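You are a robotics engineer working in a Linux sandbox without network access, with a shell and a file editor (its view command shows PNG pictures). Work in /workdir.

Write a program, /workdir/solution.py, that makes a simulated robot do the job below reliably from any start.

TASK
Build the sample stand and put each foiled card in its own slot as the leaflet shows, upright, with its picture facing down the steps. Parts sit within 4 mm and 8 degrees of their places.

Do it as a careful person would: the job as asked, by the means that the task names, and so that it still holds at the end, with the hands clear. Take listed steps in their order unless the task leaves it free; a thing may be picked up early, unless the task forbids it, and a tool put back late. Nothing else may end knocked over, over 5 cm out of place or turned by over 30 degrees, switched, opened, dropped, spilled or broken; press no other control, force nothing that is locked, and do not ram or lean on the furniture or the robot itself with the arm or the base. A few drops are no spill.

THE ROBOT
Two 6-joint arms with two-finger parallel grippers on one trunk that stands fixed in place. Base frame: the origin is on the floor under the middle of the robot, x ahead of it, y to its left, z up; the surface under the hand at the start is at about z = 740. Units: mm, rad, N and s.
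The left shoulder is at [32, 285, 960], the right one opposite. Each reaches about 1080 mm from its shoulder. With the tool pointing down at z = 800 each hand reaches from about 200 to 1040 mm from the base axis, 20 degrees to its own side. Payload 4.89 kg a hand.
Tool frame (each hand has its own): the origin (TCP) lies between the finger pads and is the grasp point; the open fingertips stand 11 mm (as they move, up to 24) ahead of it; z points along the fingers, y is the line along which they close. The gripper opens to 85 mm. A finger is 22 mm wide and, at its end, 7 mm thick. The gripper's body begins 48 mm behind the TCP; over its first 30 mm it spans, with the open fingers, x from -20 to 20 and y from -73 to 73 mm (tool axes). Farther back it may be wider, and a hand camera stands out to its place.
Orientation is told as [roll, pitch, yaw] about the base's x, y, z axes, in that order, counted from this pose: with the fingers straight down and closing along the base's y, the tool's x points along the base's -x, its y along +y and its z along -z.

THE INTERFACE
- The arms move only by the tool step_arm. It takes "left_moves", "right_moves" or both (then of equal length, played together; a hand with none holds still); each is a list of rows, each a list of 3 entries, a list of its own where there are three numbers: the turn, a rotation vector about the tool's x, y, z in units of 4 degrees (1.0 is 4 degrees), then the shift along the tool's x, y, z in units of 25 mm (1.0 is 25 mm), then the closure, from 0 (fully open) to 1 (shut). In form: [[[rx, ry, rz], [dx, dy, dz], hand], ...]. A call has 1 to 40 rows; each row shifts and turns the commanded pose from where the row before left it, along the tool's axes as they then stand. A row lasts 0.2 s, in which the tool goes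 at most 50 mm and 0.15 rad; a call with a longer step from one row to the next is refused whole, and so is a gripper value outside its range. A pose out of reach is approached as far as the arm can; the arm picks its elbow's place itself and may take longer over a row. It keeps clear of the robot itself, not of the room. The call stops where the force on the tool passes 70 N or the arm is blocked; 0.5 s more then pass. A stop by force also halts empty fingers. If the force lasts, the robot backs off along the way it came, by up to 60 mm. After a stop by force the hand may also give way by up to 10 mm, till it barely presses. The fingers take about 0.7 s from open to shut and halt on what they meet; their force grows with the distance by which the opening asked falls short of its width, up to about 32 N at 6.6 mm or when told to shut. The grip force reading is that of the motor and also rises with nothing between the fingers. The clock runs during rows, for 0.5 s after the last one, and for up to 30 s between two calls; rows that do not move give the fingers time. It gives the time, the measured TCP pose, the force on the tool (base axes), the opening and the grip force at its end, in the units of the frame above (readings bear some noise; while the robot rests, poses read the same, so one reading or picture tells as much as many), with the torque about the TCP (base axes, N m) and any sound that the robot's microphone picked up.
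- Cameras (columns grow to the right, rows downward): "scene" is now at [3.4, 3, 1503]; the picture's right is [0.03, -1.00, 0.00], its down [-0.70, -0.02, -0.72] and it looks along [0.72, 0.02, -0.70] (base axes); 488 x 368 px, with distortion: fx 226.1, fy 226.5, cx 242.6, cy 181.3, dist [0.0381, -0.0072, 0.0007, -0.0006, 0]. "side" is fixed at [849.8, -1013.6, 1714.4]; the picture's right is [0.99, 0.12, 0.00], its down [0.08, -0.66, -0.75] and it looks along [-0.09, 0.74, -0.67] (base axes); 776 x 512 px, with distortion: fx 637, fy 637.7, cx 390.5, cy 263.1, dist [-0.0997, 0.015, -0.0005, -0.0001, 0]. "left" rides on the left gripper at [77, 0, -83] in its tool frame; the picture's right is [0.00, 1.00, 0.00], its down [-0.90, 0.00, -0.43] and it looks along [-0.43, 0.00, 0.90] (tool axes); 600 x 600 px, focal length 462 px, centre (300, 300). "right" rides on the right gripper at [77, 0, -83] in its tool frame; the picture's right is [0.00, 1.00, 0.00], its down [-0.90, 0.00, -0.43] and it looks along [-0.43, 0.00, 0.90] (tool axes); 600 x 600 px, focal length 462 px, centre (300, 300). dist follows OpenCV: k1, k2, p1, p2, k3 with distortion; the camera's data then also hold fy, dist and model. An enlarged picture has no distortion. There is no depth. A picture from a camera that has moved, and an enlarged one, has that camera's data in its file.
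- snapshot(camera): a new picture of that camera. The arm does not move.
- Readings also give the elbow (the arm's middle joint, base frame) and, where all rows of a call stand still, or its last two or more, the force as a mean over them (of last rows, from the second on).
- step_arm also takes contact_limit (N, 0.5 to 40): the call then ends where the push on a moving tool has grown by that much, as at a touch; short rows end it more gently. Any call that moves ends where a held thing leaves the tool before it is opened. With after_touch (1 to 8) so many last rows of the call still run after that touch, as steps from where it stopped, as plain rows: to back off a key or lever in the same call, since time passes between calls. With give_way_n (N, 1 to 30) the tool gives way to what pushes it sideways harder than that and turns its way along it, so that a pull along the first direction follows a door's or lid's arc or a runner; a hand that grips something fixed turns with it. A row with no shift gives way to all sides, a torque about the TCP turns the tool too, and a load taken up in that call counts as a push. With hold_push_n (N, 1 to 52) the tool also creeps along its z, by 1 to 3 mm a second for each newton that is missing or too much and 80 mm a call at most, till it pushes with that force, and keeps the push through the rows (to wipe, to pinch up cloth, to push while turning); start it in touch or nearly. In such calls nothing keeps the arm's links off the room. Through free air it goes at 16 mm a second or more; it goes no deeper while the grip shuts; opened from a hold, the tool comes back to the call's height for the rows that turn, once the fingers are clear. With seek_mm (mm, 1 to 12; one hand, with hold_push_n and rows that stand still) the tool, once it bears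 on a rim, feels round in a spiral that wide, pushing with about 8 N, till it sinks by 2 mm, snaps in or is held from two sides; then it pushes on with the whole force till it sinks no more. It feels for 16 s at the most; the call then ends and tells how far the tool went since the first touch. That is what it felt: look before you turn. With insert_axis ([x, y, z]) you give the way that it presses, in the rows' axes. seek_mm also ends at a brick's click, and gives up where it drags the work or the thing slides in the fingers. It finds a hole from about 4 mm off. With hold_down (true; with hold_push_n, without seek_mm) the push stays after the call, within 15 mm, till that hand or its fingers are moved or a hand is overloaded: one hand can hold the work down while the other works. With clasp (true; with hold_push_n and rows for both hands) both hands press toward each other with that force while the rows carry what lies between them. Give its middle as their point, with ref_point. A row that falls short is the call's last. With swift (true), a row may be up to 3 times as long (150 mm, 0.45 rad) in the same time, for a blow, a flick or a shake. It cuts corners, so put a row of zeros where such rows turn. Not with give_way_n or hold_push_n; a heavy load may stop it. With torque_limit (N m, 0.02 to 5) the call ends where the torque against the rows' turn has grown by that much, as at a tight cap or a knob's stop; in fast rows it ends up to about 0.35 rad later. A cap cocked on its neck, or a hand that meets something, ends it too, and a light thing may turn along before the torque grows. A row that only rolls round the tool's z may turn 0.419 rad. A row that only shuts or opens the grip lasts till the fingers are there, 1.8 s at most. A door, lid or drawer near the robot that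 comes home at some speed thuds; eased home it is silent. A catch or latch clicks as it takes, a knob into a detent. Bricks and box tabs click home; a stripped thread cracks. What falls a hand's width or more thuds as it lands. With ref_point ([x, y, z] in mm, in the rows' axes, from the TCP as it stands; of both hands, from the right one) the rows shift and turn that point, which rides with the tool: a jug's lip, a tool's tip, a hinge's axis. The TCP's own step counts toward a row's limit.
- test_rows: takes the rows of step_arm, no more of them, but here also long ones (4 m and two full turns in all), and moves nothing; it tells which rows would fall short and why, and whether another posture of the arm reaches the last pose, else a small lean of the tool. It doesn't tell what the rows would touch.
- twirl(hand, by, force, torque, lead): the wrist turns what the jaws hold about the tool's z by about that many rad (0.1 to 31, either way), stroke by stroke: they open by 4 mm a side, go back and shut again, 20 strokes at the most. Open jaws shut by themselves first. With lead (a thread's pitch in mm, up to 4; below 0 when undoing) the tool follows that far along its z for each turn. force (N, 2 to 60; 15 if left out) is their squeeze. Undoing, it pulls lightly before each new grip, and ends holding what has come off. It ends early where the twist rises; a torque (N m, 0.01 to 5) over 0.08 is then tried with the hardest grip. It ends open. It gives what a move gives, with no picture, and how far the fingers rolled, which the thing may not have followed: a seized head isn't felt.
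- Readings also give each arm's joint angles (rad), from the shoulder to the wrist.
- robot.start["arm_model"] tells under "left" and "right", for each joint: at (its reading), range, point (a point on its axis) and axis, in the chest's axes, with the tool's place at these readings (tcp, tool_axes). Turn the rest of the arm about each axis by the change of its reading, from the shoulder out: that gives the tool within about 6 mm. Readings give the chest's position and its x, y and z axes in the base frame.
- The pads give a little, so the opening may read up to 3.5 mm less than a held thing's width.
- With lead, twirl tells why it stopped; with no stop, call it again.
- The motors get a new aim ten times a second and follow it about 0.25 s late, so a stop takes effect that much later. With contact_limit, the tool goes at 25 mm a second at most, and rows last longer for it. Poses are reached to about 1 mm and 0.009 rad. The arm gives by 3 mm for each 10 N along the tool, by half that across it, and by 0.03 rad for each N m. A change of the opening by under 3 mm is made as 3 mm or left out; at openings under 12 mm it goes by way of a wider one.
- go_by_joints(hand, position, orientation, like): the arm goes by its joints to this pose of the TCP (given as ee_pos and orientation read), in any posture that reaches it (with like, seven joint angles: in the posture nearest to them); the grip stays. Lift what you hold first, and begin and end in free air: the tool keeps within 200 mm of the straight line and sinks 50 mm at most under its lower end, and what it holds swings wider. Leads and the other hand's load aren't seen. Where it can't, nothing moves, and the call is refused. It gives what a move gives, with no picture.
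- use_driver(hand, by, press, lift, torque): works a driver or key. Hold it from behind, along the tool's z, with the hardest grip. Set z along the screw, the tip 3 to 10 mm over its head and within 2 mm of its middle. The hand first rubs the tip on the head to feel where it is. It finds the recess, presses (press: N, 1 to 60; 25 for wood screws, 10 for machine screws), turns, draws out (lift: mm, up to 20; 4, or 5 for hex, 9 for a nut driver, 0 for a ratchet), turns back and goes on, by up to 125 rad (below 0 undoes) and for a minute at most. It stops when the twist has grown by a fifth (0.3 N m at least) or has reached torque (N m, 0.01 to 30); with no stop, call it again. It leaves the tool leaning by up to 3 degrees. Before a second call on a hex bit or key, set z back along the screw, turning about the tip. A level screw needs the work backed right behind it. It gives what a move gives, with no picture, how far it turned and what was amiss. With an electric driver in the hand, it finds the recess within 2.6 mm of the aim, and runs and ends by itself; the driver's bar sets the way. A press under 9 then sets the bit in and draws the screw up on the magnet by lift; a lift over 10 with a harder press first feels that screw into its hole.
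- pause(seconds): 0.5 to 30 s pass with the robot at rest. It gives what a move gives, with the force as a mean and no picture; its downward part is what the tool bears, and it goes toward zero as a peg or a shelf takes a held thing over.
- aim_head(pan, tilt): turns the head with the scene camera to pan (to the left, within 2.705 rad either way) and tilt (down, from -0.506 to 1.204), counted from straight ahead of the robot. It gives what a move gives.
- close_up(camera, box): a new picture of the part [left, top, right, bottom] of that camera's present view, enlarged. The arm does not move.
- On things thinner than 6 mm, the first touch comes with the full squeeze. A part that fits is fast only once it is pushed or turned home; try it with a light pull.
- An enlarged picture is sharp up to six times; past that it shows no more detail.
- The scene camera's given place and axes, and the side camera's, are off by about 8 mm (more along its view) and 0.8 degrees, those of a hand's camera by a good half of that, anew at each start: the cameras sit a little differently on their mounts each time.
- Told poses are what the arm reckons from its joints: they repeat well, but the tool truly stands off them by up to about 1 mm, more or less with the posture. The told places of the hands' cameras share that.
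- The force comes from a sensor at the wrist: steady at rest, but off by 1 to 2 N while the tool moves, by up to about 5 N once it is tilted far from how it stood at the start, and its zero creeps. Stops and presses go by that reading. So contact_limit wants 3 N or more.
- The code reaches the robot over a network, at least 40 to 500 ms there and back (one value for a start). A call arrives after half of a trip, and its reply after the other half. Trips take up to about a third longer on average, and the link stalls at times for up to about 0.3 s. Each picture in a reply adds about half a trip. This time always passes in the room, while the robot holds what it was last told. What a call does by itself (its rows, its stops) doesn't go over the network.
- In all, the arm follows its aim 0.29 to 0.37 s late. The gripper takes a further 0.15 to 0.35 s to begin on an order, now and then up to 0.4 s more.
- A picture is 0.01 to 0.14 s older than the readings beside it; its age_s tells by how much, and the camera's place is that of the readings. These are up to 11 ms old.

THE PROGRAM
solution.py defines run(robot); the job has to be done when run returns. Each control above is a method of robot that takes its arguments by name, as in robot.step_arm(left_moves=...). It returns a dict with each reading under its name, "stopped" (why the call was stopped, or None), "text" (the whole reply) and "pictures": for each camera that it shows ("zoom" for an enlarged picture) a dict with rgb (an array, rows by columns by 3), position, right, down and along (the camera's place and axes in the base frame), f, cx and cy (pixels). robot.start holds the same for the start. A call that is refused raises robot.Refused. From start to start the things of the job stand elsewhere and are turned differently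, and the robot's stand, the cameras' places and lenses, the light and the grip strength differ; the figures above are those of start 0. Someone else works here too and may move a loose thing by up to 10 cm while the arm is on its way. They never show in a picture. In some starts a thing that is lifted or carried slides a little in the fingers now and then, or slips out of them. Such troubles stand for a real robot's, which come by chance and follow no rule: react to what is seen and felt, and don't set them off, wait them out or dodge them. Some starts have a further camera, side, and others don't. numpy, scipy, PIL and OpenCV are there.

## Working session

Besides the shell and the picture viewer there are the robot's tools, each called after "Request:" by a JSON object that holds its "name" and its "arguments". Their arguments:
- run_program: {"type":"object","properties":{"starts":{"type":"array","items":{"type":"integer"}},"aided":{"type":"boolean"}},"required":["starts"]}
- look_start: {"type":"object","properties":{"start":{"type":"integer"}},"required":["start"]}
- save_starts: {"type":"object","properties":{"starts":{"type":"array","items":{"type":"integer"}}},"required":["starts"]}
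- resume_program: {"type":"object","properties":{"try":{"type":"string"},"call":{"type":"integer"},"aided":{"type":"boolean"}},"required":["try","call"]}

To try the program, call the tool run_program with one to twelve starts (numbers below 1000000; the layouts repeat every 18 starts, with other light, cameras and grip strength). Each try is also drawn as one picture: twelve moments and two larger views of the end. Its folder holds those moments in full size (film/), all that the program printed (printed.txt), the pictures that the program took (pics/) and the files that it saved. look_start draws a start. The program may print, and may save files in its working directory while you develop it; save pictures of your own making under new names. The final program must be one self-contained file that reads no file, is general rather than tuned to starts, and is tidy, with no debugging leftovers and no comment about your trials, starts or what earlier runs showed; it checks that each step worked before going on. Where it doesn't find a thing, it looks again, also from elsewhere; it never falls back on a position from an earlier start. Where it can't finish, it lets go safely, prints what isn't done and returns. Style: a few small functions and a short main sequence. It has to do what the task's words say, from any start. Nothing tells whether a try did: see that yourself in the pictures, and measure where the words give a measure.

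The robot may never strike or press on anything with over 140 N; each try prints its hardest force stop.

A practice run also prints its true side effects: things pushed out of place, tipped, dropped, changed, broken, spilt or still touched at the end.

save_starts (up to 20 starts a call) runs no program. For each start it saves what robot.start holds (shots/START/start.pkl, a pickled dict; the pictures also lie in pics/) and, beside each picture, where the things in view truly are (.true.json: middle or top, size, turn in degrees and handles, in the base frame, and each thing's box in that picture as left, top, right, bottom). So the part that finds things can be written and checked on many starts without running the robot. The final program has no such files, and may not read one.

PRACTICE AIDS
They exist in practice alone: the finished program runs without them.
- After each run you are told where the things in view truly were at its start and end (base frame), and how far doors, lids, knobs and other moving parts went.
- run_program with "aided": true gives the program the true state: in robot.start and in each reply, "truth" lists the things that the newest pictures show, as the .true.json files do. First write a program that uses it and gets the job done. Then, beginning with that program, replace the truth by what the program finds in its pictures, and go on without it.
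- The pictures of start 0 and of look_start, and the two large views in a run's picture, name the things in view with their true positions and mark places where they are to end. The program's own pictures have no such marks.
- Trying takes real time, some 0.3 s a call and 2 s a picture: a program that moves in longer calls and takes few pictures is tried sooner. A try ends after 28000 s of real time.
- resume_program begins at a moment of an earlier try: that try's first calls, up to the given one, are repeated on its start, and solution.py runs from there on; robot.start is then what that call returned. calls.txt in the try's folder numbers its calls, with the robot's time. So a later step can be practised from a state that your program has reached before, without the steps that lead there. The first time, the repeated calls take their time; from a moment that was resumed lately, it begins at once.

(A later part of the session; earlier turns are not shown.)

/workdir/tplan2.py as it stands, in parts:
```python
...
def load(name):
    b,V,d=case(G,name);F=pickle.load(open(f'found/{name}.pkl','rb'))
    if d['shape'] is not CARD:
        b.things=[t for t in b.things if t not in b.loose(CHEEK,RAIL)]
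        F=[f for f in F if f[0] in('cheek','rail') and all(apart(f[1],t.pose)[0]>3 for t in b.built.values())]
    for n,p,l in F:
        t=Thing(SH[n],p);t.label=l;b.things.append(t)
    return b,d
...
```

Request:
{"name": "run_program", "arguments": {"starts": [4013,4016,4018,4020,4021,4022,4023,4024]}}

```text
start 4013: the program ran to its end; ended at 1246 s after 476 calls; force stops 0; side effects: none; picture: runs/048_start4013/film.png
truly, at the start (base frame, mm): stepped cheek middle [720.0, 305.0, 798.0], turned -90.0 degrees; stepped cheek middle [886.0, 305.0, 798.0], turned -90.0 degrees; card rail middle [789.0, 228.0, 761.0], turned -1.0 degrees; flower sample middle [753.0, -333.0, 789.0], turned -90.0 degrees; star sample middle [853.0, -247.0, 789.0], turned -90.0 degrees; wreath sample middle [703.0, -247.0, 789.0], turned -90.0 degrees; card rail middle [803.0, 185.0, 761.0], turned 0.0 degrees; star sample middle [803.0, -333.0, 789.0], turned -90.0 degrees; wreath sample middle [903.0, -247.0, 789.0], turned -90.0 degrees; flower sample middle [703.0, -333.0, 789.0], turned -90.0 degrees; card rail middle [742.0, 137.0, 761.0], turned -173.0 degrees; wreath sample middle [803.0, -247.0, 789.0], turned -90.0 degrees; flower sample middle [753.0, -247.0, 789.0], turned -90.0 degrees; star sample middle [853.0, -333.0, 789.0], turned -90.0 degrees; work board middle [803.0, -25.0, 752.0], turned -90.0 degrees; stand plinth middle [813.0, -45.0, 761.0], turned -90.0 degrees
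truly, at the end (base frame, mm): stepped cheek middle [813.0, -150.0, 806.0], turned -90.0 degrees; stepped cheek middle [813.0, 60.0, 806.0], turned -90.0 degrees; card rail middle [813.0, -45.0, 825.0], turned -90.0 degrees; flower sample middle [768.0, 19.0, 833.0], turned -90.0 degrees; star sample middle [768.0, -45.0, 833.0], turned -90.0 degrees; wreath sample middle [766.0, -109.0, 833.0], turned -90.0 degrees; card rail middle [856.0, -46.0, 851.0], turned 90.0 degrees; star sample middle [856.0, -265.0, 765.0], turned -93.0 degrees; wreath sample middle [813.0, -45.0, 859.0], turned -90.0 degrees; flower sample middle [789.0, -226.0, 797.0], turned -90.0 degrees; card rail middle [769.0, -46.0, 799.0], turned 90.0 degrees; wreath sample middle [806.0, -248.0, 789.0], turned -90.0 degrees; flower sample middle [858.0, -46.0, 885.0], turned -90.0 degrees; star sample middle [858.0, -110.0, 885.0], turned -90.0 degrees; folded blue t-shirt middle [824.0, 475.0, 771.0], turned -89.0 degrees; folded blue t-shirt middle [823.0, 466.0, 750.0], turned -91.0 degrees
.61 -0.67] x [-0.33 -0.79 -0.51] tips [ 0.  0. 69.] dir [ 0.61  0.   -0.79] spare 12
   #470 fit(1 views) card 0.77 d=-0.24 -0.46 0.04 -0.73 -0.11 0.28
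   #472 feel went [-26.5  38.8 -41.3] left 0.48 F [-1.2, -0.9, 0.4] T [0.08, -0.16, -0.15] 
   #473 grip 0 -> 9.2  27.4 N  F [2.6, -0.6, 0.0]
Setback: the card is not in the grip.
   #474 grip 19 -> 18.9  0.1 N  F [-1.2, -0.7, 0.4]
Not done: black star card of step 2, blue flower card of step 2, blue wreath card of step 3



                                                                                                                                                                                                                                                                                                                                                                                                                                                                                                                                                                                                                                                                                                                                                                                                                                                                                                                                                                                                                                                                                                                                                                                                                                                                                                                                                                                                                                                                                                                                                                                                                                                                                                                                                                                                                                                                                                                                                                                                                                                                                
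cpu 627.0 calls 477

start 4016: the program ran to its end; ended at 1781 s after 716 calls; force stops 1, the hardest at 70 N; side effects: none; picture: runs/048_start4016/film.png
truly, at the start (base frame, mm): stepped cheek middle [770.0, 305.0, 798.0], turned -90.0 degrees; stepped cheek middle [936.0, 305.0, 798.0], turned -90.0 degrees; card rail middle [853.0, 240.0, 761.0], turned 0.0 degrees; flower sample middle [803.0, -333.0, 789.0], turned -90.0 degrees; star sample middle [903.0, -247.0, 789.0], turned -90.0 degrees; wreath sample middle [753.0, -247.0, 789.0], turned -90.0 degrees; card rail middle [804.0, 183.0, 761.0], turned -2.0 degrees; star sample middle [853.0, -333.0, 789.0], turned -90.0 degrees; wreath sample middle [953.0, -247.0, 789.0], turned -90.0 degrees; flower sample middle [753.0, -333.0, 789.0], turned -90.0 degrees; card rail middle [853.0, 130.0, 761.0], turned 0.0 degrees; wreath sample middle [853.0, -247.0, 789.0], turned -90.0 degrees; flower sample middle [803.0, -247.0, 789.0], turned -90.0 degrees; star sample middle [903.0, -333.0, 789.0], turned -90.0 degrees
truly, at the end (base frame, mm): stepped cheek middle [863.0, -150.0, 806.0], turned -90.0 degrees; stepped cheek middle [863.0, 60.0, 806.0], turned -90.0 degrees; card rail middle [906.0, -46.0, 851.0], turned -90.0 degrees; flower sample middle [818.0, 19.0, 833.0], turned -90.0 degrees; star sample middle [818.0, -44.0, 833.0], turned -90.0 degrees; wreath sample middle [818.0, -108.0, 833.0], turned -90.0 degrees; card rail middle [818.0, -45.0, 799.0], turned -90.0 degrees; star sample middle [863.0, 19.0, 859.0], turned -89.0 degrees; wreath sample middle [863.0, -44.0, 859.0], turned -89.0 degrees; flower sample middle [863.0, -108.0, 859.0], turned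 -90.0 degrees; card rail middle [863.0, -45.0, 825.0], turned 90.0 degrees; wreath sample middle [906.0, 19.0, 885.0], turned -90.0 degrees; flower sample middle [906.0, -46.0, 885.0], turned 90.0 degrees; star sample middle [906.0, -110.0, 885.0], turned -90.0 degrees; folded blue t-shirt middle [874.0, 475.0, 771.0], turned -89.0 degrees; folded blue t-shirt middle [873.0, 466.0, 750.0], turned -91.0 degrees

   SEATED cream wreath card of step 2 True 2.90 mm 1.96 deg [861.82 -45.14 861.12]
   SEATED blue wreath card of step 3 True 1.02 mm 1.53 deg [906.34  17.97 884.25]
   SEATED blue flower card of step 2 True 0.46 mm 1.92 deg [ 863.24 -109.32  858.61]
   SEATED cream star card of step 3 True 1.09 mm 1.21 deg [ 906.6  -110.56  884.14]
   SEATED black flower card of step 3 True 0.62 mm 0.44 deg [905.83 -46.85 885.02]
The stand is built and all nine cards are in their slots.



                                                                                                                                                                                                                                                                                                                                                                                                                                                                                                                                                                                                                                                                                                                                                                                                                                                                                                                                                                                                                                                                                                                                                                                                                                                                                                                                                                                                                                                                                                                                                                  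                                                                                                                                                                                                                                                                                                                                                                                                                                                                                                              
cpu 415.6 calls 717

start 4018: the program ran to its end; ended at 2641 s after 850 calls; force stops 0; side effects: sample blue wreath is still touched; picture: runs/048_start4018/film.png
truly, at the start (base frame, mm): stepped cheek middle [720.0, 405.0, 798.0], turned -90.0 degrees; stepped cheek middle [886.0, 405.0, 798.0], turned -90.0 degrees; card rail middle [803.0, 340.0, 761.0], turned 0.0 degrees; flower sample middle [753.0, -233.0, 789.0], turned -90.0 degrees; star sample middle [853.0, -147.0, 789.0], turned -90.0 degrees; wreath sample middle [703.0, -147.0, 789.0], turned -90.0 degrees; card rail middle [803.0, 285.0, 761.0], turned 0.0 degrees; star sample middle [803.0, -233.0, 789.0], turned -90.0 degrees; wreath sample middle [903.0, -147.0, 789.0], turned -90.0 degrees; flower sample middle [703.0, -233.0, 789.0], turned -90.0 degrees; card rail middle [803.0, 230.0, 761.0], turned 0.0 degrees; wreath sample middle [803.0, -147.0, 789.0], turned -90.0 degrees; flower sample middle [753.0, -147.0, 789.0], turned -90.0 degrees; star sample middle [853.0, -233.0, 789.0], turned -90.0 degrees; folded blue t-shirt middle [824.0, 575.0, 771.0], turned -89.0 degrees; folded blue t-shirt middle [823.0, 567.0, 750.0], turned -91.0 degrees
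truly, at the end (base frame, mm): stepped cheek middle [812.0, -49.0, 806.0], turned -90.0 degrees; stepped cheek middle [813.0, 161.0, 806.0], turned -90.0 degrees; card rail middle [770.0, 56.0, 799.0], turned 90.0 degrees; flower sample middle [770.0, 119.0, 833.0], turned -90.0 degrees; star sample middle [770.0, 56.0, 833.0], turned -90.0 degrees; wreath sample middle [659.0, -30.0, 753.0], turned 165.0 degrees; card rail middle [857.0, 56.0, 851.0], turned -90.0 degrees; star sample middle [811.0, 119.0, 859.0], turned -91.0 degrees; wreath sample middle [709.0, -177.0, 765.0], turned -90.0 degrees; flower sample middle [719.0, -55.0, 775.0], turned -104.0 degrees; card rail middle [813.0, 56.0, 825.0], turned -91.0 degrees; wreath sample middle [855.0, 160.0, 952.0], turned -89.0 degrees; flower sample middle [857.0, 56.0, 885.0], turned -90.0 degrees; star sample middle [857.0, -8.0, 885.0], turned -90.0 degrees; stand plinth middle [813.0, 56.0, 761.0], turned -90.0 degrees; work board middle [803.0, 75.0, 752.0], turned -90.0 degrees
ne 1363, in insert
    travel(bench, hand, above(22))
    ~~~~~~^^^^^^^^^^^^^^^^^^^^^^^^
  File "solution.py", line 755, in travel
    bench.move(hand, *path)
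    ~~~~~~~~~~^^^^^^^^^^^^^
  File "solution.py", line 667, in move
    stopped = self.step(hand, hand.rows(poses, stride) + [[[0, 0, 0], [0, 0, 0], hand.closure]])
  File "solution.py", line 1628, in _step
    if len(_cur[0].log) > 850: raise _Budget
                               ^^^^^^^^^^^^^
<run_path>._Budget




                                                                                                                                                                                                                                                                                                                                                                                                                                                                                                                                                                                                                                                                                                                                                                                                                                                                                                                                                                                                                                                                                                                                                                                                                                                                                                                                                                                                                                                                                                                                                                                                                                                                                                                                                                                                                                                                                                                                                                                                                                                                                
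cpu 740.8 calls 851

start 4020: the program ran to its end; ended at 1528 s after 628 calls; force stops 0; side effects: none; picture: runs/048_start4020/film.png
truly, at the start (base frame, mm): stepped cheek middle [720.0, 255.0, 798.0], turned -90.0 degrees; stepped cheek middle [886.0, 255.0, 798.0], turned -90.0 degrees; card rail middle [803.0, 190.0, 761.0], turned 0.0 degrees; flower sample middle [753.0, -383.0, 789.0], turned -90.0 degrees; star sample middle [853.0, -297.0, 789.0], turned -90.0 degrees; wreath sample middle [703.0, -297.0, 789.0], turned -90.0 degrees; card rail middle [821.0, 139.0, 761.0], turned 177.0 degrees; star sample middle [803.0, -383.0, 789.0], turned -90.0 degrees; wreath sample middle [903.0, -297.0, 789.0], turned -90.0 degrees; flower sample middle [703.0, -383.0, 789.0], turned -90.0 degrees; card rail middle [803.0, 80.0, 761.0], turned 0.0 degrees; wreath sample middle [803.0, -297.0, 789.0], turned -90.0 degrees; flower sample middle [753.0, -297.0, 789.0], turned -90.0 degrees; star sample middle [853.0, -383.0, 789.0], turned -90.0 degrees
truly, at the end (base frame, mm): stepped cheek middle [813.0, -200.0, 806.0], turned -90.0 degrees; stepped cheek middle [813.0, 10.0, 806.0], turned -90.0 degrees; card rail middle [813.0, -96.0, 825.0], turned -90.0 degrees; flower sample middle [769.0, -31.0, 833.0], turned -90.0 degrees; star sample middle [770.0, -95.0, 833.0], turned -90.0 degrees; wreath sample middle [769.0, -158.0, 833.0], turned -90.0 degrees; card rail middle [858.0, -96.0, 851.0], turned -90.0 degrees; star sample middle [811.0, -32.0, 859.0], turned -90.0 degrees; wreath sample middle [813.0, -95.0, 859.0], turned -90.0 degrees; flower sample middle [813.0, -160.0, 859.0], turned -90.0 degrees; card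 rail middle [769.0, -95.0, 799.0], turned 90.0 degrees; wreath sample middle [858.0, -32.0, 885.0], turned -90.0 degrees; flower sample middle [858.0, -96.0, 885.0], turned -90.0 degrees; star sample middle [858.0, -160.0, 885.0], turned -90.0 degrees; folded blue t-shirt middle [824.0, 425.0, 771.0], turned -89.0 degrees; folded blue t-shirt middle [823.0, 416.0, 750.0], turned -91.0 degrees
   SEATED black flower card of step 3 True 0.56 mm 0.30 deg [857.61 -96.27 886.39]
   SEATED cream star card of step 3 True 1.51 mm 0.90 deg [ 856.37 -159.56  887.22]
   SEATED cream flower card of step 1 True 1.01 mm 0.73 deg [768.9  -30.76 834.6 ]
   SEATED blue wreath card of step 3 True 0.51 mm 1.23 deg [857.46 -31.88 885.8 ]
   SEATED black wreath card of step 1 True 0.33 mm 0.54 deg [ 769.19 -158.63  834.15]
The stand is built and all nine cards are in their slots.



                                                                                                                                                                                                                                                                                                                                                                                                                                                                                                                                                                                                                                                                                                                                                                                                                                                                                                                                                                                                                                                                                                                                                                                                                                                                                                                                                                                                                                                                                                                                                                                    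                                                                                                                                                                                                                                                                                                                                                                                                                                                                                            
cpu 431.5 calls 629

start 4021: the program ran to its end; ended at 1693 s after 608 calls; force stops 0; side effects: none; picture: runs/048_start4021/film.png
truly, at the start (base frame, mm): stepped cheek middle [720.0, 305.0, 798.0], turned -90.0 degrees; stepped cheek middle [886.0, 305.0, 798.0], turned -90.0 degrees; card rail middle [803.0, 240.0, 761.0], turned 0.0 degrees; flower sample middle [753.0, -333.0, 789.0], turned -90.0 degrees; star sample middle [853.0, -247.0, 789.0], turned -90.0 degrees; wreath sample middle [703.0, -247.0, 789.0], turned -90.0 degrees; card rail middle [728.0, 185.0, 761.0], turned -11.0 degrees; star sample middle [803.0, -333.0, 789.0], turned -90.0 degrees; wreath sample middle [903.0, -247.0, 789.0], turned -90.0 degrees; flower sample middle [703.0, -333.0, 789.0], turned -90.0 degrees; card rail middle [803.0, 130.0, 761.0], turned 0.0 degrees; wreath sample middle [803.0, -247.0, 789.0], turned -90.0 degrees; flower sample middle [753.0, -247.0, 789.0], turned -90.0 degrees; star sample middle [853.0, -333.0, 789.0], turned -90.0 degrees
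truly, at the end (base frame, mm): stepped cheek middle [813.0, -150.0, 806.0], turned -90.0 degrees; stepped cheek middle [813.0, 60.0, 806.0], turned -90.0 degrees; card rail middle [813.0, -45.0, 825.0], turned -90.0 degrees; flower sample middle [717.0, 17.0, 766.0], turned -95.0 degrees; star sample middle [715.0, -43.0, 765.0], turned -92.0 degrees; wreath sample middle [721.0, -108.0, 766.0], turned -90.0 degrees; card rail middle [797.0, 117.0, 761.0], turned -177.0 degrees; star sample middle [604.0, -130.0, 741.0], turned -90.0 degrees; wreath sample middle [810.0, -45.0, 859.0], turned -90.0 degrees; flower sample middle [811.0, -109.0, 859.0], turned -90.0 degrees; card rail middle [857.0, -45.0, 851.0], turned 90.0 degrees; wreath sample middle [857.0, 19.0, 885.0], turned -90.0 degrees; flower sample middle [855.0, -45.0, 885.0], turned -90.0 degrees; star sample middle [687.0, -181.0, 753.0], turned -92.0 degrees; folded blue t-shirt middle [824.0, 475.0, 771.0], turned -89.0 degrees; folded blue t-shirt middle [823.0, 467.0, 750.0], turned -91.0 degrees
  0.02 -1.  ] up [-1.    0.04  0.01]
AGAIN lacking [('black', 'wreath')] built 8
PLAN rail None [782.63 195.63 752.14] left tool z [-0.  0. -1.] x [-1.  0.  0.] tips [0. 0. 3.] dir [ 0.  0. -1.] spare 160
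   #606 search(1 views) rail 0.01 d=0.12 -0.14 -0.04 0.00 0.03 -0.16
Setback: the rail is not where it was.
Not done: rail of step 1, cream flower card of step 1, blue star card of step 1, black wreath card of step 1, black star card of step 2, cream star card of step 3



                                                                                                                                                                                                                                                                                                                                                                                                                                                                                                                                                                                                                                                                                                                                                                                                                                                                                                                                                                                                                                                                                                                                                                                                                                                                                                                                                                                                                                                                                                                                                                                                                                                                                                                                                                                                                                                                                                                                                                                                                                                                                
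cpu 982.9 calls 609

start 4022: the program ran to its end; ended at 1199 s after 455 calls; force stops 0; side effects: none; picture: runs/048_start4022/film.png
truly, at the start (base frame, mm): stepped cheek middle [720.0, 305.0, 798.0], turned -90.0 degrees; stepped cheek middle [886.0, 305.0, 798.0], turned -90.0 degrees; card rail middle [811.0, 201.0, 761.0], turned 158.0 degrees; flower sample middle [753.0, -333.0, 789.0], turned -90.0 degrees; star sample middle [853.0, -247.0, 789.0], turned -90.0 degrees; wreath sample middle [703.0, -247.0, 789.0], turned -90.0 degrees; card rail middle [976.0, 140.0, 757.0], turned -84.0 degrees; star sample middle [803.0, -333.0, 789.0], turned -90.0 degrees; wreath sample middle [903.0, -247.0, 789.0], turned -90.0 degrees; flower sample middle [703.0, -333.0, 789.0], turned -90.0 degrees; card rail middle [667.0, -76.0, 761.0], turned -70.0 degrees; wreath sample middle [803.0, -247.0, 789.0], turned -90.0 degrees; flower sample middle [753.0, -247.0, 789.0], turned -90.0 degrees; star sample middle [853.0, -333.0, 789.0], turned -90.0 degrees; stand plinth middle [813.0, -45.0, 761.0], turned -90.0 degrees; folded blue t-shirt middle [824.0, 475.0, 771.0], turned -89.0 degrees
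truly, at the end (base frame, mm): stepped cheek middle [813.0, -150.0, 806.0], turned -90.0 degrees; stepped cheek middle [813.0, 60.0, 806.0], turned -90.0 degrees; card rail middle [813.0, -45.0, 825.0], turned 90.0 degrees; flower sample middle [770.0, 18.0, 833.0], turned -90.0 degrees; star sample middle [760.0, -256.0, 790.0], turned 0.0 degrees; wreath sample middle [771.0, -109.0, 833.0], turned -90.0 degrees; card rail middle [856.0, -45.0, 851.0], turned 90.0 degrees; star sample middle [813.0, 19.0, 859.0], turned -90.0 degrees; wreath sample middle [813.0, -44.0, 859.0], turned -90.0 degrees; flower sample middle [815.0, -109.0, 859.0], turned -90.0 degrees; card rail middle [769.0, -45.0, 799.0], turned 90.0 degrees; wreath sample middle [803.0, -247.0, 789.0], turned -90.0 degrees; flower sample middle [750.0, -247.0, 789.0], turned -90.0 degrees; star sample middle [853.0, -333.0, 789.0], turned -90.0 degrees; folded blue t-shirt middle [824.0, 475.0, 771.0], turned -89.0 degrees; folded blue t-shirt middle [823.0, 466.0, 750.0], turned -91.0 degrees
 z [ 0.   -0.26 -0.97] x [-0.   -0.97  0.26] tips [ 0. -0. 21.] dir [ 0.26 -0.   -0.97] spare 130
   #451 fit(1 views) card 0.94 d=-0.05 0.29 0.07 -0.03 -0.08 -0.44
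   #453 STOP stopped in row 21 (right hand): touch
   #453 feel went [  0.  -13.8 -53.5] left 6.31 F [0.1, 0.9, 0.9] T [-0.09, 0.04, 0.01] 
Setback: the fingers met something beside the card.
Not done: blue star card of step 1, blue wreath card of step 3, black flower card of step 3, cream star card of step 3



                                                                                                                                                                                                                                                                                                                                                                                                                                                                                                                                                                                                                                                                                                                                                                                                                                                                                                                                                                                                                                                                                                                                                                                                                                                                                                                                                                                                                                                                                                                                                                                                                                                                                                                                                                                                                                                                                                                                                                                                                                                                                
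cpu 697.4 calls 456

start 4023: the program ran to its end; ended at 1680 s after 652 calls; force stops 0; side effects: none; picture: runs/048_start4023/film.png
truly, at the start (base frame, mm): stepped cheek middle [720.0, 305.0, 798.0], turned -90.0 degrees; stepped cheek middle [886.0, 305.0, 798.0], turned -90.0 degrees; card rail middle [803.0, 240.0, 761.0], turned 0.0 degrees; flower sample middle [753.0, -333.0, 789.0], turned -90.0 degrees; star sample middle [853.0, -247.0, 789.0], turned -90.0 degrees; wreath sample middle [703.0, -247.0, 789.0], turned -90.0 degrees; card rail middle [803.0, 185.0, 761.0], turned 0.0 degrees; star sample middle [803.0, -333.0, 789.0], turned -90.0 degrees; wreath sample middle [903.0, -247.0, 789.0], turned -90.0 degrees; flower sample middle [703.0, -333.0, 789.0], turned -90.0 degrees; card rail middle [803.0, 130.0, 761.0], turned 0.0 degrees; wreath sample middle [803.0, -247.0, 789.0], turned -90.0 degrees; flower sample middle [753.0, -247.0, 789.0], turned -90.0 degrees; star sample middle [853.0, -333.0, 789.0], turned -90.0 degrees; stand plinth middle [813.0, -45.0, 761.0], turned -90.0 degrees; work board middle [803.0, -25.0, 752.0], turned -90.0 degrees
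truly, at the end (base frame, mm): stepped cheek middle [813.0, -150.0, 806.0], turned -90.0 degrees; stepped cheek middle [813.0, 60.0, 806.0], turned -90.0 degrees; card rail middle [813.0, -45.0, 825.0], turned -90.0 degrees; flower sample middle [769.0, 20.0, 833.0], turned -90.0 degrees; star sample middle [772.0, -44.0, 833.0], turned -90.0 degrees; wreath sample middle [770.0, -108.0, 833.0], turned -90.0 degrees; card rail middle [858.0, -45.0, 851.0], turned 90.0 degrees; star sample middle [811.0, 19.0, 859.0], turned -90.0 degrees; wreath sample middle [813.0, -45.0, 859.0], turned -90.0 degrees; flower sample middle [813.0, -108.0, 859.0], turned -90.0 degrees; card rail middle [769.0, -44.0, 799.0], turned 90.0 degrees; wreath sample middle [855.0, 19.0, 885.0], turned -90.0 degrees; flower sample middle [858.0, -44.0, 885.0], turned -90.0 degrees; star sample middle [857.0, -108.0, 885.0], turned -90.0 degrees; folded blue t-shirt middle [824.0, 475.0, 771.0], turned -89.0 degrees; folded blue t-shirt middle [823.0, 466.0, 750.0], turned -91.0 degrees

   SEATED cream wreath card of step 2 True 2.80 mm 0.38 deg [811.   -43.81 860.81]
   SEATED blue flower card of step 2 True 1.26 mm 2.00 deg [ 811.71 -107.59  859.25]
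   SEATED blue wreath card of step 3 True 2.83 mm 5.95 deg [854.43  19.79 884.72]
   SEATED cream star card of step 3 True 2.39 mm 0.45 deg [ 855.41 -107.43  886.38]
   SEATED black flower card of step 3 True 0.69 mm 0.84 deg [856.76 -43.75 885.38]
The stand is built and all nine cards are in their slots.



                                                                                                                                                                                                                                                                                                                                                                                                                                                                                                                                                                                                                                                                                                                                                                                                                                                                                                                                                                                                                                                                                                                                                                                                                                                                                                                                                                                                                                                                                                                                                                                                                                                                                                                                                                                                                                                                                                                                                                                                                                                                                
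cpu 311.4 calls 653

start 4024: the program ran to its end; ended at 2210 s after 851 calls; force stops 0; side effects: none; picture: runs/048_start4024/film.png
truly, at the start (base frame, mm): stepped cheek middle [770.0, 255.0, 798.0], turned -90.0 degrees; stepped cheek middle [936.0, 255.0, 798.0], turned -90.0 degrees; card rail middle [853.0, 190.0, 761.0], turned 0.0 degrees; flower sample middle [803.0, -383.0, 789.0], turned -90.0 degrees; star sample middle [903.0, -297.0, 789.0], turned -90.0 degrees; wreath sample middle [753.0, -297.0, 789.0], turned -90.0 degrees; card rail middle [893.0, 117.0, 761.0], turned -167.0 degrees; star sample middle [853.0, -383.0, 789.0], turned -90.0 degrees; wreath sample middle [953.0, -297.0, 789.0], turned -90.0 degrees; flower sample middle [753.0, -383.0, 789.0], turned -90.0 degrees; card rail middle [698.0, -84.0, 761.0], turned 105.0 degrees; wreath sample middle [853.0, -297.0, 789.0], turned -90.0 degrees; flower sample middle [803.0, -297.0, 789.0], turned -90.0 degrees; star sample middle [903.0, -383.0, 789.0], turned -90.0 degrees; stand plinth middle [863.0, -95.0, 761.0], turned -90.0 degrees
truly, at the end (base frame, mm): stepped cheek middle [863.0, -200.0, 806.0], turned -90.0 degrees; stepped cheek middle [862.0, 10.0, 806.0], turned -90.0 degrees; card rail middle [863.0, -95.0, 825.0], turned -90.0 degrees; flower sample middle [874.0, 164.0, 753.0], turned -91.0 degrees; star sample middle [819.0, -95.0, 833.0], turned -89.0 degrees; wreath sample middle [819.0, -160.0, 833.0], turned -90.0 degrees; card rail middle [907.0, -94.0, 851.0], turned -89.0 degrees; star sample middle [860.0, -31.0, 859.0], turned -90.0 degrees; wreath sample middle [863.0, -95.0, 859.0], turned -90.0 degrees;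 flower sample middle [863.0, -159.0, 859.0], turned -90.0 degrees; card rail middle [819.0, -96.0, 799.0], turned 90.0 degrees; wreath sample middle [906.0, -31.0, 885.0], turned -89.0 degrees; flower sample middle [906.0, -94.0, 885.0], turned -89.0 degrees; star sample middle [907.0, -158.0, 885.0], turned -89.0 degrees; folded blue t-shirt middle [874.0, 425.0, 771.0], turned -89.0 degrees; folded blue t-shirt middle [873.0, 417.0, 750.0], turned -91.0 degrees
ath[0] @ shift(z=-65), opening)
    ~~~~~~^^^^^^^^^^^^^^^^^^^^^^^^^^^^^^^^^^^^^^^^^^^^^^
  File "solution.py", line 755, in travel
    bench.move(hand, *path)
    ~~~~~~~~~~^^^^^^^^^^^^^
  File "solution.py", line 667, in move
    stopped = self.step(hand, hand.rows(poses, stride) + [[[0, 0, 0], [0, 0, 0], hand.closure]])
  File "solution.py", line 1628, in _step
    if len(_cur[0].log) > 850: raise _Budget
                               ^^^^^^^^^^^^^
<run_path>._Budget




                                                                                                                                                                                                                                                                                                                                                                                                                                                                                                                                                                                                                                                                                                                                                                                                                                                                                                                                                                                                                                                                                                                                                                                                                                                                                                                                                                                                                                                                                                            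                                                                                                                                                                                                                                                                                                                                                                                                                                                                                                                                                                    
cpu 937.8 calls 852
```

```bash
cd /workdir; python3 dropsum.py 048_ | uniq -c
```

```text
      1 == 048_start4013
      1    !! the left hand was stopped: stopped in row 6 (left hand): the held thing left the tool; the commanded 
      1    DROP black star card of step 2 row 5 at [   5.39 -166.41  149.73] call 246
      1     lacking [('black', 'star')] built 8
      1    DROP blue flower card of step 2 row 7 at [  -3.22 -147.35  149.74] call 298
      1    seen blue, flower [ -16 -197   58] n [-0.9  0.   0.5] up [ 0.5 -0.   0.9]
      1     lacking [('black', 'star')] built 9
      1    slid
      1    seen blue, flower [ -16 -202   58] n [-0.8  0.1  0.5] up [ 0.5 -0.   0.8]
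      1     lacking [('black', 'star'), ('blue', 'wreath')] built 11
      1    !! the fingers met something beside the card.
      1    seen black, star [  54 -240   26] n [-0. -0.  1.] up [ 1.  -0.1  0. ]
      1     lacking [('blue', 'wreath')] built 11
      1    !! the card is not in the grip.
      1     lacking [('blue', 'wreath')] built 11
      1    !! the card is not in the grip.
      1     lacking [('blue', 'wreath')] built 11
      1    !! the card is not in the grip.
      1    Not done: black star card of step 2, blue flower card of step 2, blue wreath card of step 3
      1 == 048_start4016
      3    !! the rail is not seen in the fingers.
      1    DROP black flower card of step 3 row 9 at [  52.6  -106.78  175.48] call 441
      1    seen black, flower [  19 -195   26] n [ 0. -0. -1.] up [-0. -1.  0.]
      1    DROP cream star card of step 3 row 7 at [  53.14 -150.77  176.15] call 471
      1    seen blue, flower [  8 -84 119] n [-1.  -0.  -0.1] up [-0.1 -0.   1. ]
      1    seen cream, star [  53 -198   62] n [-1.  0.  0.] up [0. 0. 1.]
      1    slid
      1    seen black, flower [ -88 -262   26] n [-0.  0. -1.] up [-0. -1. -0.]
      1    slid
      1    seen black, flower [ -99 -269   26] n [ 0.  0. -1.] up [-0.3 -1.  -0. ]
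      1    !! the right hand was stopped: stopped in row 4 (right hand): the held thing left the tool; the commande
      1    seen black, flower [-105 -267   26] n [ 0.  0. -1.] up [-0.7 -0.7 -0. ]
      1    slid
      1    seen black, flower [-104 -274   26] n [ 0.  0. -1.] up [-0.6 -0.8 -0. ]
      1    slid
      1    seen black, flower [ -99 -237   26] n [-0.  0. -1.] up [-0.2  1.   0. ]
      1    !! the right hand was stopped: stopped in row 5 (right hand): the held thing left the tool; the commande
      1    seen black, flower [-115 -260   26] n [ 0.  0. -1.] up [-0.9  0.5 -0. ]
      1    scoop
      2    handover
      1    The stand is built and all nine cards are in their slots.
      1 == 048_start4018
      1    !! the left hand was stopped: stopped in row 8 (left hand): the held thing left the tool; the commanded 
      1    seen black, wreath [-100 -103   41] n [-1.  0. -0.] up [ 0.  1. -0.]
      1    handover
      1    !! the right hand was stopped: stopped in row 6 (right hand): the held thing left the tool; the commande
      1    seen black, wreath [-142 -134   14] n [ 0. -0. -1.] up [-0.5 -0.8 -0. ]
      1    !! the right hand was stopped: stopped in row 5 (right hand): the held thing left the tool; the commande
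      1    seen cream, wreath [  66 -222   27] n [-0. -0. -1.] up [-1.  0.  0.]
      1    DROP blue flower card of step 2 row 10 at [   9.12 -125.43  149.75] call 298
      1    seen blue, flower [  32 -130  115] n [-0.5  0.   0.9] up [0.9 0.  0.5]
      1    DROP blue wreath card of step 3 row 7 at [ 28.95 -54.12 174.67] call 328
      1    seen black, star [  8  43 121] n [-1.   0.  -0.1] up [-0.1  0.   1. ]
      1    seen blue, wreath [-67 -99  47] n [-0.7  0.   0.7] up [0.6 0.5 0.6]
      1    !! the right hand was stopped: stopped in row 4 (right hand): the held thing left the tool; the commande
      1    slid
      1    seen cream, wreath [ -14 -222   27] n [-0.  0. -1.] up [-1. -0.  0.]
      1    slid
      1    seen blue, wreath [-70 -99  45] n [-0.7  0.   0.7] up [0.7 0.5 0.6]
      1    slid
      1    seen blue, wreath [-80 -73  28] n [-0.4  0.   0.9] up [0.9 0.2 0.3]
      1    !! the right hand was stopped: stopped in row 4 (right hand): the held thing left the tool; the commande
      1    seen black, wreath [-146 -135   14] n [ 0.  0. -1.] up [-0.7 -0.7 -0. ]
      1    slid
      1    seen cream, wreath [ -77 -223   27] n [-0.  0. -1.] up [-1. -0.  0.]
      2    slid
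      1    seen blue, wreath [-94   3  24] n [-0.3  0.   1. ] up [1.  0.1 0.3]
      2    slid
      1    seen cream, wreath [ -93 -252   27] n [ 0.  0. -1.] up [-1.  0. -0.]
      1    slid
      1    seen blue, flower [  30 -130  116] n [-0.5 -0.   0.9] up [ 0.9 -0.   0.5]
      1    slid
      1    seen blue, flower [ -75 -126   44] n [-0.6  0.1  0.8] up [ 0.7 -0.4  0.6]
      1    slid
      1    seen blue, wreath [-114   58   14] n [-0.  0.  1.] up [ 0.9  0.4 -0. ]
      1    slid
      1    seen black, wreath [-144 -106   13] n [ 0. -0. -1.] up [-0.3 -1.   0. ]
      2    slid
      1    seen blue, flower [ -84 -131   37] n [-0.6  0.2  0.8] up [ 0.8 -0.2  0.6]
      1    !! the left hand was stopped: stopped in row 5 (left hand): the held thing left the tool; the commanded 
      1    seen blue, wreath [-156   49   14] n [0. 0. 1.] up [ 0.4 -0.9  0. ]
      1    scoop
      2    handover
      1    Traceback (most recent call last):
      1 == 048_start4020
      1    !! the rail is not where it was.
      1    DROP cream flower card of step 1 row 8 at [ -33.45 -193.82  124.27] call 178
      1    seen cream, flower [ -35 -248   63] n [-1. -0. -0.] up [-0.  0.  1.]
      1    !! the right hand was stopped: stopped in row 6 (right hand): the held thing left the tool; the commande
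      1    seen cream, flower [ -15 -248   58] n [-0.8 -0.   0.5] up [0.5 0.  0.8]
      1    DROP black wreath card of step 1 row 3 at [-101.83 -122.73  123.98] call 258
      1    seen black, wreath [ -83 -112   27] n [-0.4  0.   0.9] up [0.1 1.  0. ]
      1    !! the right hand was stopped: stopped in row 8 (right hand): the held thing left the tool; the commande
      1    seen blue, flower [ -60 -263   59] n [-0.9 -0.   0.5] up [0.5 0.  0.9]
      1    handover
      2    slid
      1    seen black, wreath [-91 -95  24] n [-0.4  0.   0.9] up [ 0.  1. -0.]
      1    slid
      1    seen black, wreath [-96 -70  15] n [-0.  0.  1.] up [-0.  1. -0.]
      1    !! the left hand was stopped: stopped in row 5 (left hand): the held thing left the tool; the commanded 
      1    seen black, wreath [-144  -70   14] n [-0.  0.  1.] up [ 0.  1. -0.]
      1    scoop
      1    handover
      1    The stand is built and all nine cards are in their slots.
      1 == 048_start4021
      1    DROP black star card of step 2 row 10 at [  7.72 -23.12 150.06] call 224
      1    seen black, star [   1 -101   97] n [-0.4  0.   0.9] up [ 0.9 -0.   0.4]
      1    DROP cream star card of step 3 row 10 at [  54.16 -125.15  177.16] call 320
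      1    seen cream, star [  -5 -128   95] n [ 0.6  0.  -0.8] up [ 0.8 -0.2  0.6]
      1    seen black, star [  -3 -101   94] n [-0.6  0.   0.8] up [0.8 0.  0.6]
      3    slid
      1    seen cream, star [ -39 -159   25] n [ 0.   0.4 -0.9] up [-1. -0. -0.]
      1     lacking [('black', 'wreath')] built 10
      1    slid
      1    seen cream, star [ -56 -158   27] n [-0.   0.4 -0.9] up [-1. -0. -0.]
      1    seen black, star [-82 -84  27] n [ 0.4 -0.  -0.9] up [-0.9 -0.  -0.4]
      1    seen blue, star [-88 -19  25] n [ 0.3  0.  -1. ] up [-1.   0.  -0.3]
      1    seen cream, flower [-86  43  26] n [ 0.3  0.  -1. ] up [-0.9  0.1 -0.3]
      1     lacking [('black', 'wreath')] built 8
      1    slid
      1    seen rail [-145  -29   22] n [ 0. -0. -1.] up [ 1.  -0.2  0. ]
      1    seen cream, star [-116 -156   15] n [-0.  0. -1.] up [-1.  0.  0.]
      1     lacking [('black', 'wreath')] built 8
      1    handover
      1    !! the rail of step 1 is not in sight or out of reach.
      1     lacking [('black', 'wreath')] built 8
      1    !! the rail of step 1 is not in sight or out of reach.
      1     lacking [('black', 'wreath')] built 8
      1    !! the rail is not where it was.
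      1    Not done: rail of step 1, cream flower card of step 1, blue star card of step 1, black wreath card of step 1, 
      1 == 048_start4022
      1    !! the rail of step 3 is not in sight or out of reach.
      1    seen rail [173 166  17] n [-0.7 -0.  -0.7] up [-0.7 -0.1  0.7]
      1    !! the rail of step 3 is not in sight or out of reach.
      1    seen rail [176 166   6] n [0.9 0.1 0.5] up [-0.5 -0.1  0.9]
      1    !! the rail of step 3 is not in sight or out of reach.
      1    seen rail [175 166  17] n [ 0.9  0.1 -0.3] up [ 0.3 -0.   0.9]
      1    DROP blue star card of step 1 row 8 at [ -34.52 -107.36  143.34] call 263
      1     lacking [('blue', 'star')] built 6
      1    !! the fingers met something beside the card.
      1    seen blue, wreath [  -1 -222   49] n [ 1. -0. -0.] up [0. 0. 1.]
      1     lacking [('blue', 'star')] built 10
      1    !! the fingers met something beside the card.
      1     lacking [('blue', 'star')] built 10
      1    !! the fingers met something beside the card.
      1     lacking [('blue', 'star')] built 10
      1    !! the fingers met something beside the card.
      1    Not done: blue star card of step 1, blue wreath card of step 3, black flower card of step 3, cream star card o
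      1 == 048_start4023
      1    !! the rail is not where it was.
      1    DROP blue star card of step 1 row 6 at [-21.9  -83.69 144.27] call 198
      1    seen blue, star [   4 -184   51] n [-0.9 -0.2 -0.3] up [ 0.2 -1.   0.2]
      1    handover
      1    !! the black star card of step 2 does not show the right side.
      1    seen black, star [ 10  45 120] n [-1.  0.  0.] up [0. 0. 1.]
      1    !! the card is not where it was.
      1    DROP black flower card of step 3 row 4 at [  38.89 -221.99  175.12] call 417
      1    seen black, flower [  35 -222   26] n [ 0. -0.  1.] up [ 1.  0. -0.]
      1    slid
      1    seen black, flower [  -6 -261   25] n [ 0. -0.  1.] up [ 0.7 -0.7 -0. ]
      1    slid
      1    seen black, flower [ -79 -272   25] n [ 0. -0.  1.] up [ 0.2 -1.  -0. ]
      1    slid
      1    seen black, flower [ -93 -276   26] n [ 0. -0.  1.] up [ 0. -1. -0.]
      1    slid
      1    seen black, flower [-103 -273   25] n [-0.  0.  1.] up [-0.3 -1.   0. ]
      1    !! the right hand was stopped: stopped in row 5 (right hand): the held thing left the tool; the commande
      1    seen black, flower [-106 -269   26] n [-0. -0.  1.] up [-0.6 -0.8 -0. ]
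      1    !! the right hand was stopped: stopped in row 4 (right hand): the held thing left the tool; the commande
      1    seen black, flower [-114 -286   25] n [-0.  0.  1.] up [-0.3 -0.9  0. ]
      1    scoop
      1    handover
      1    The stand is built and all nine cards are in their slots.
      1 == 048_start4024
      1    !! the rail is not where it was.
      1    DROP cream flower card of step 1 row 7 at [ -33.03 -223.87  124.52] call 177
      1    seen cream, flower [ -14 -293   58] n [-0.8  0.   0.5] up [ 0.5 -0.   0.8]
      1     lacking [('black', 'star')] built 5
      1    DROP cream star card of step 3 row 8 at [  54.76 -125.09  177.59] call 339
      1    seen cream, star [  86 -230   28] n [ 0. -0.  1.] up [-0. -1. -0.]
      1     lacking [('black', 'star')] built 11
      1    slid
      1     lacking [('black', 'star')] built 11
      1    slid
      1    seen cream, star [  57 -231   28] n [ 0. -0.  1.] up [-0.2 -1.  -0. ]
      1     lacking [('black', 'star')] built 11
      1    slid
      1     lacking [('black', 'star')] built 11
      1    slid
      1    seen cream, flower [ -29 -320   56] n [-0.8  0.   0.6] up [0.6 0.  0.8]
      1    seen black, star [   3 -309   50] n [ 1.  -0.  -0.1] up [0.1 0.  1. ]
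      1    handover
      1    !! the black star card of step 2 does not show the right side.
      1    seen cream, flower [ -39 -324   28] n [-0. -0.  1.] up [ 1. -0.  0.]
      1    seen black, star [  9  44 118] n [ 1.  -0.  -0.1] up [0.1 0.  1. ]
      1    !! the card is not where it was.
      2    handover
      1    slid
      1    seen cream, star [ -57 -264   28] n [ 0. -0.  1.] up [-0.8 -0.6  0. ]
      1    seen cream, flower [ -46 -336   27] n [ 0. -0.  1.] up [ 1. -0. -0.]
      1    slid
      1    seen cream, star [ -89 -265   27] n [0. 0. 1.] up [-0.9 -0.4  0. ]
      1    !! the right hand was stopped: stopped in row 3 (right hand): the held thing left the tool; the commande
      1    seen cream, star [-102 -265   27] n [-0. -0.  1.] up [-1.  -0.3 -0. ]
      1    !! the right hand was stopped: stopped in row 5 (right hand): the held thing left the tool; the commande
      1    seen cream, star [-108 -265   27] n [-0. -0.  1.] up [-1. -0. -0.]
      1    scoop
      2    handover
      1    slid
      1    seen cream, flower [ -93 -267   27] n [-0.  0.  1.] up [ 0.5 -0.8  0. ]
      1    slid
      1    seen cream, flower [-108 -292   27] n [-0.  0.  1.] up [ 0.2 -1.   0. ]
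      1    !! the right hand was stopped: stopped in row 5 (right hand): the held thing left the tool; the commande
      1    seen cream, flower [-119 -267   27] n [-0.  0.  1.] up [-0.9 -0.4 -0. ]
      1    scoop
      1    handover
      1    !! the fingers met something beside the card.
      1    seen cream, flower [ 21 240  15] n [0. 0. 1.] up [ 1. -0. -0.]
      1    Traceback (most recent call last):
```

```bash
cd /workdir && cat > drg.py <<'EOF'
import sys,glob,pickle,numpy as np
from scipy.spatial.transform import Rotation as R
np.set_printoptions(precision=1,suppress=True,linewidth=170)
for run in sys.argv[1:]:
  for d in sorted(glob.glob(f'runs/{run}*')):
    log=pickle.load(open(d+'/log.pkl','rb'));print('==',d);prev=None
    for i,(n,k,r) in enumerate(log):
        if n=='step_arm':
            h='left' if 'left_moves' in k else 'right'
            if k.get('contact_limit',0)>4:
                rows=k[h+'_moves']
                print(i,h[0],k.get('hold_push_n'),'rows',len(rows),'len %.0f'%sum(25*np.linalg.norm(x[1]) for x in rows),'turn %.0f'%sum(4*x[0][2] for x in rows),'from',np.array(prev[h+'_ee_pos']),'went',np.subtract(r[h+'_ee_pos'],prev[h+'_ee_pos']),'dyaw %.0f'%np.degrees(r[h+'_orientation'][2]-prev[h+'_orientation'][2]),'F',r[h+'_contact_force'],'w',r[h+'_gripper_width'],(r['stopped'] or '')[:18])
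            if r['stopped'] and 'changed by as much' not in r['stopped']: print('   ',i,r['stopped'][:100])
            prev=r
EOF
python3 drg.py 048_start4023 048_start4016 048_start4024 048_start4021; grep -E "SLID True|SURVEY board" runs/048_start4023/printed.txt
```

```text
== runs/048_start4023
466 r 18 rows 40 len 172 turn 169 from [ 838.2 -246.8  787. ] went [-127.3  -43.3   -3.1] dyaw -169 F [5.2, -2.4, 19.4] w 50.3 
467 r 18 rows 4 len 18 turn 11 from [ 710.9 -290.1  783.9] went [-6.9  1.1  1.1] dyaw -4 F [-0.1, 0.3, 3.1] w 48.1 stopped in row 3 (
    467 stopped in row 3 (right hand): the held thing left the tool; the commanded pose is now the measured 
491 r 18 rows 34 len 112 turn 136 from [ 797.3 -285.7  787.2] went [-105.9   -4.9  -26.1] dyaw -136 F [3.5, -0.2, 9.0] w 82.9 
515 r 18 rows 20 len 42 turn 105 from [ 724.1 -296.8  787. ] went [-31.2   9.6  -1.8] dyaw -104 F [6.2, 3.8, 17.6] w 52.2 
539 r 18 rows 18 len 31 turn 90 from [ 709.5 -300.1  787.1] went [-17.3  13.3  -2.1] dyaw -89 F [3.9, 4.4, 17.0] w 50.7 
563 r 18 rows 16 len 18 turn 72 from [ 700.6 -297.3  787.4] went [-7.7 10.1 -1.8] dyaw -71 F [5.7, 4.2, 17.4] w 50.3 
    564 stopped in row 5 (right hand): the held thing left the tool; the commanded pose is now the measured 
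589 r 18 rows 16 len 37 turn -36 from [ 697.3 -294.6  787.1] went [ -3.9 -29.3  -1.2] dyaw 35 F [6.4, 1.4, 18.5] w 50.3 
    590 stopped in row 4 (right hand): the held thing left the tool; the commanded pose is now the measured 
== runs/048_start4016
520 r 18 rows 40 len 199 turn -1 from [ 871.4 -221.1  786.8] went [ -91.2 -104.7  -15.4] dyaw 1 F [5.9, -1.1, 9.0] w 60.8 
521 r 18 rows 8 len 39 turn -0 from [ 780.2 -325.8  771.4] went [-37.4   1.1 -13.8] dyaw 0 F [7.1, -1.3, 14.0] w 87.6 
545 r 18 rows 18 len 29 turn 87 from [ 764.9 -287.2  787.1] went [-22.3  -0.9  -2.1] dyaw -86 F [6.1, 5.9, 17.7] w 50.8 
569 r 18 rows 16 len 19 turn 72 from [ 754.4 -294.3  787. ] went [-12.    5.6  -1.2] dyaw -71 F [5.1, 4.0, 17.0] w 50.8 
    570 stopped in row 4 (right hand): the held thing left the tool; the commanded pose is now the measured 
595 r 18 rows 16 len 41 turn -46 from [ 748.7 -293.4  787.2] went [ 1.4 -8.1 -0.3] dyaw 8 F [-0.5, 0.7, 4.1] w 48.4 stopped in row 10 
    595 stopped in row 10 (right hand): the force on the tool passed its limit at 70 N (the readings are fro
619 r 18 rows 24 len 54 turn -130 from [ 749.4 -299.1  787. ] went [-7.9 43.2 -9.4] dyaw 130 F [4.1, -0.6, 7.2] w 52.4 
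643 r 18 rows 17 len 42 turn -81 from [ 754.1 -262.1  787.3] went [-12.1 -30.2  -1.7] dyaw 81 F [4.1, -2.8, 16.7] w 50.8 
    644 stopped in row 5 (right hand): the held thing left the tool; the commanded pose is now the measured 
== runs/048_start4024
366 r None rows 22 len 100 turn -0 from [ 878.4 -400.6  790.4] went [-10.2  -0.6   0.9] dyaw 1 F [2.8, -0.7, 1.3] w 7.6 stopped in row 9 (
390 r 18 rows 40 len 164 turn 84 from [ 938.3 -280.7  790.1] went [-39.6  -0.3  -0.4] dyaw -22 F [-0.6, -1.1, 2.4] w 29.2 stopped in row 17 
414 r None rows 10 len 25 turn -0 from [ 875.9 -404.3  790.4] went [-7.6 -0.1  1. ] dyaw 0 F [2.6, -0.4, 0.4] w 7.2 stopped in row 9 (
438 r None rows 12 len 40 turn 0 from [ 838.2 -322.   790.3] went [-15.3 -24.8   0. ] dyaw 0 F [0.1, -0.9, 1.1] w 8.3 stopped in row 12 
584 r 18 rows 40 len 161 turn 70 from [ 909.7 -307.1  788. ] went [-125.2  -34.4   -1.8] dyaw -70 F [6.5, 0.7, 16.5] w 50.0 
585 r 18 rows 9 len 41 turn 10 from [ 784.5 -341.5  786.2] went [-41.2   0.1  -0.7] dyaw -9 F [7.2, 2.4, 17.5] w 50.4 
609 r 18 rows 18 len 57 turn 36 from [ 795.5 -341.4  787.9] went [-53.2   0.7  -2. ] dyaw -36 F [5.4, 0.5, 17.9] w 50.4 
633 r 18 rows 14 len 25 turn 23 from [ 763.6 -342.   787.8] went [-20.9   1.   -1. ] dyaw -23 F [6.4, 1.1, 18.0] w 50.0 
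    634 stopped in row 3 (right hand): the held thing left the tool; the commanded pose is now the measured 
659 r 18 rows 10 len 13 turn 15 from [ 750.8 -341.7  787.9] went [-9.3  0.8 -0.9] dyaw -15 F [6.1, -0.1, 16.2] w 49.7 
    660 stopped in row 5 (right hand): the held thing left the tool; the commanded pose is now the measured 
732 r 18 rows 31 len 138 turn 180 from [ 807.3 -412.   788.1] went [-36.6  72.2  -1.9] dyaw -145 F [-0.9, 0.3, 3.5] w 49.3 stopped in row 27 
756 r 18 rows 18 len 51 turn 33 from [ 759.6 -342.4  788. ] went [-16.9 -33.2  -1. ] dyaw -32 F [6.4, -0.2, 18.1] w 49.0 
780 r 18 rows 20 len 34 turn 100 from [ 745.1 -368.1  788. ] went [-5.7 26.3 -1.5] dyaw -100 F [-0.1, -2.1, 17.2] w 50.0 
    781 stopped in row 5 (right hand): the held thing left the tool; the commanded pose is now the measured 
== runs/048_start4021
347 r None rows 10 len 25 turn -0 from [ 805.8 -210.6  789.9] went [ 2.7 24.6  0.2] dyaw 1 F [0.8, -1.7, 0.1] w 30.0 
371 r None rows 10 len 25 turn 0 from [ 791.4 -207.9  783.6] went [ 2.3 14.8  0.1] dyaw -0 F [1.1, -1.7, 1.0] w 30.5 stopped in row 10 
395 r 18 rows 37 len 167 turn -12 from [ 797.8 -169.7  869.1] went [-127.2  -50.1  -79.5] dyaw 13 F [0.5, -0.6, -0.4] w 48.5 
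419 r 18 rows 40 len 144 turn 170 from [ 797.8 -123.8  857.4] went [-143.1    0.1  -78.2] dyaw -170 F [1.9, 1.1, 4.6] w 50.8 
420 r 18 rows 2 len 0 turn 7 from [ 654.7 -123.7  779.2] went [-0.2 -1.  -6.9] dyaw -8 F [2.6, 0.1, 4.3] w 51.5 
478 r None rows 17 len 70 turn 0 from [ 805.  -193.   778.1] went [-69.6  -2.4   0.1] dyaw 0 F [1.6, -2.4, -0.1] w 8.0 
SURVEY board None [802.99 -24.54 739.26] [ 0.05 -0.    0.03]
SLID True [ 837.9  -246.66  765.07] [90.29 -0.03 90.26] -> [ 704.53 -289.03  763.07] [ 90.86   0.09 -83.19] up [-0.99 -0.12 -0.02]
SLID True [ 797.06 -285.65  764.74] [90.47  0.18 46.55] -> [ 691.7  -290.47  738.64] [ 90.7    0.18 -89.38] up [-1.   -0.01 -0.01]
SLID True [ 724.2  -296.12  764.73] [90.13  0.12 14.73] -> [ 694.2  -287.3   762.96] [ 91.85   0.52 -89.49] up [-1.   -0.01 -0.03]
SLID True [ 710.06 -300.21  764.77] [90.08  0.33  0.02] -> [ 692.83 -287.31  762.68] [ 91.97   0.45 -89.37] up [-1.   -0.01 -0.03]
```

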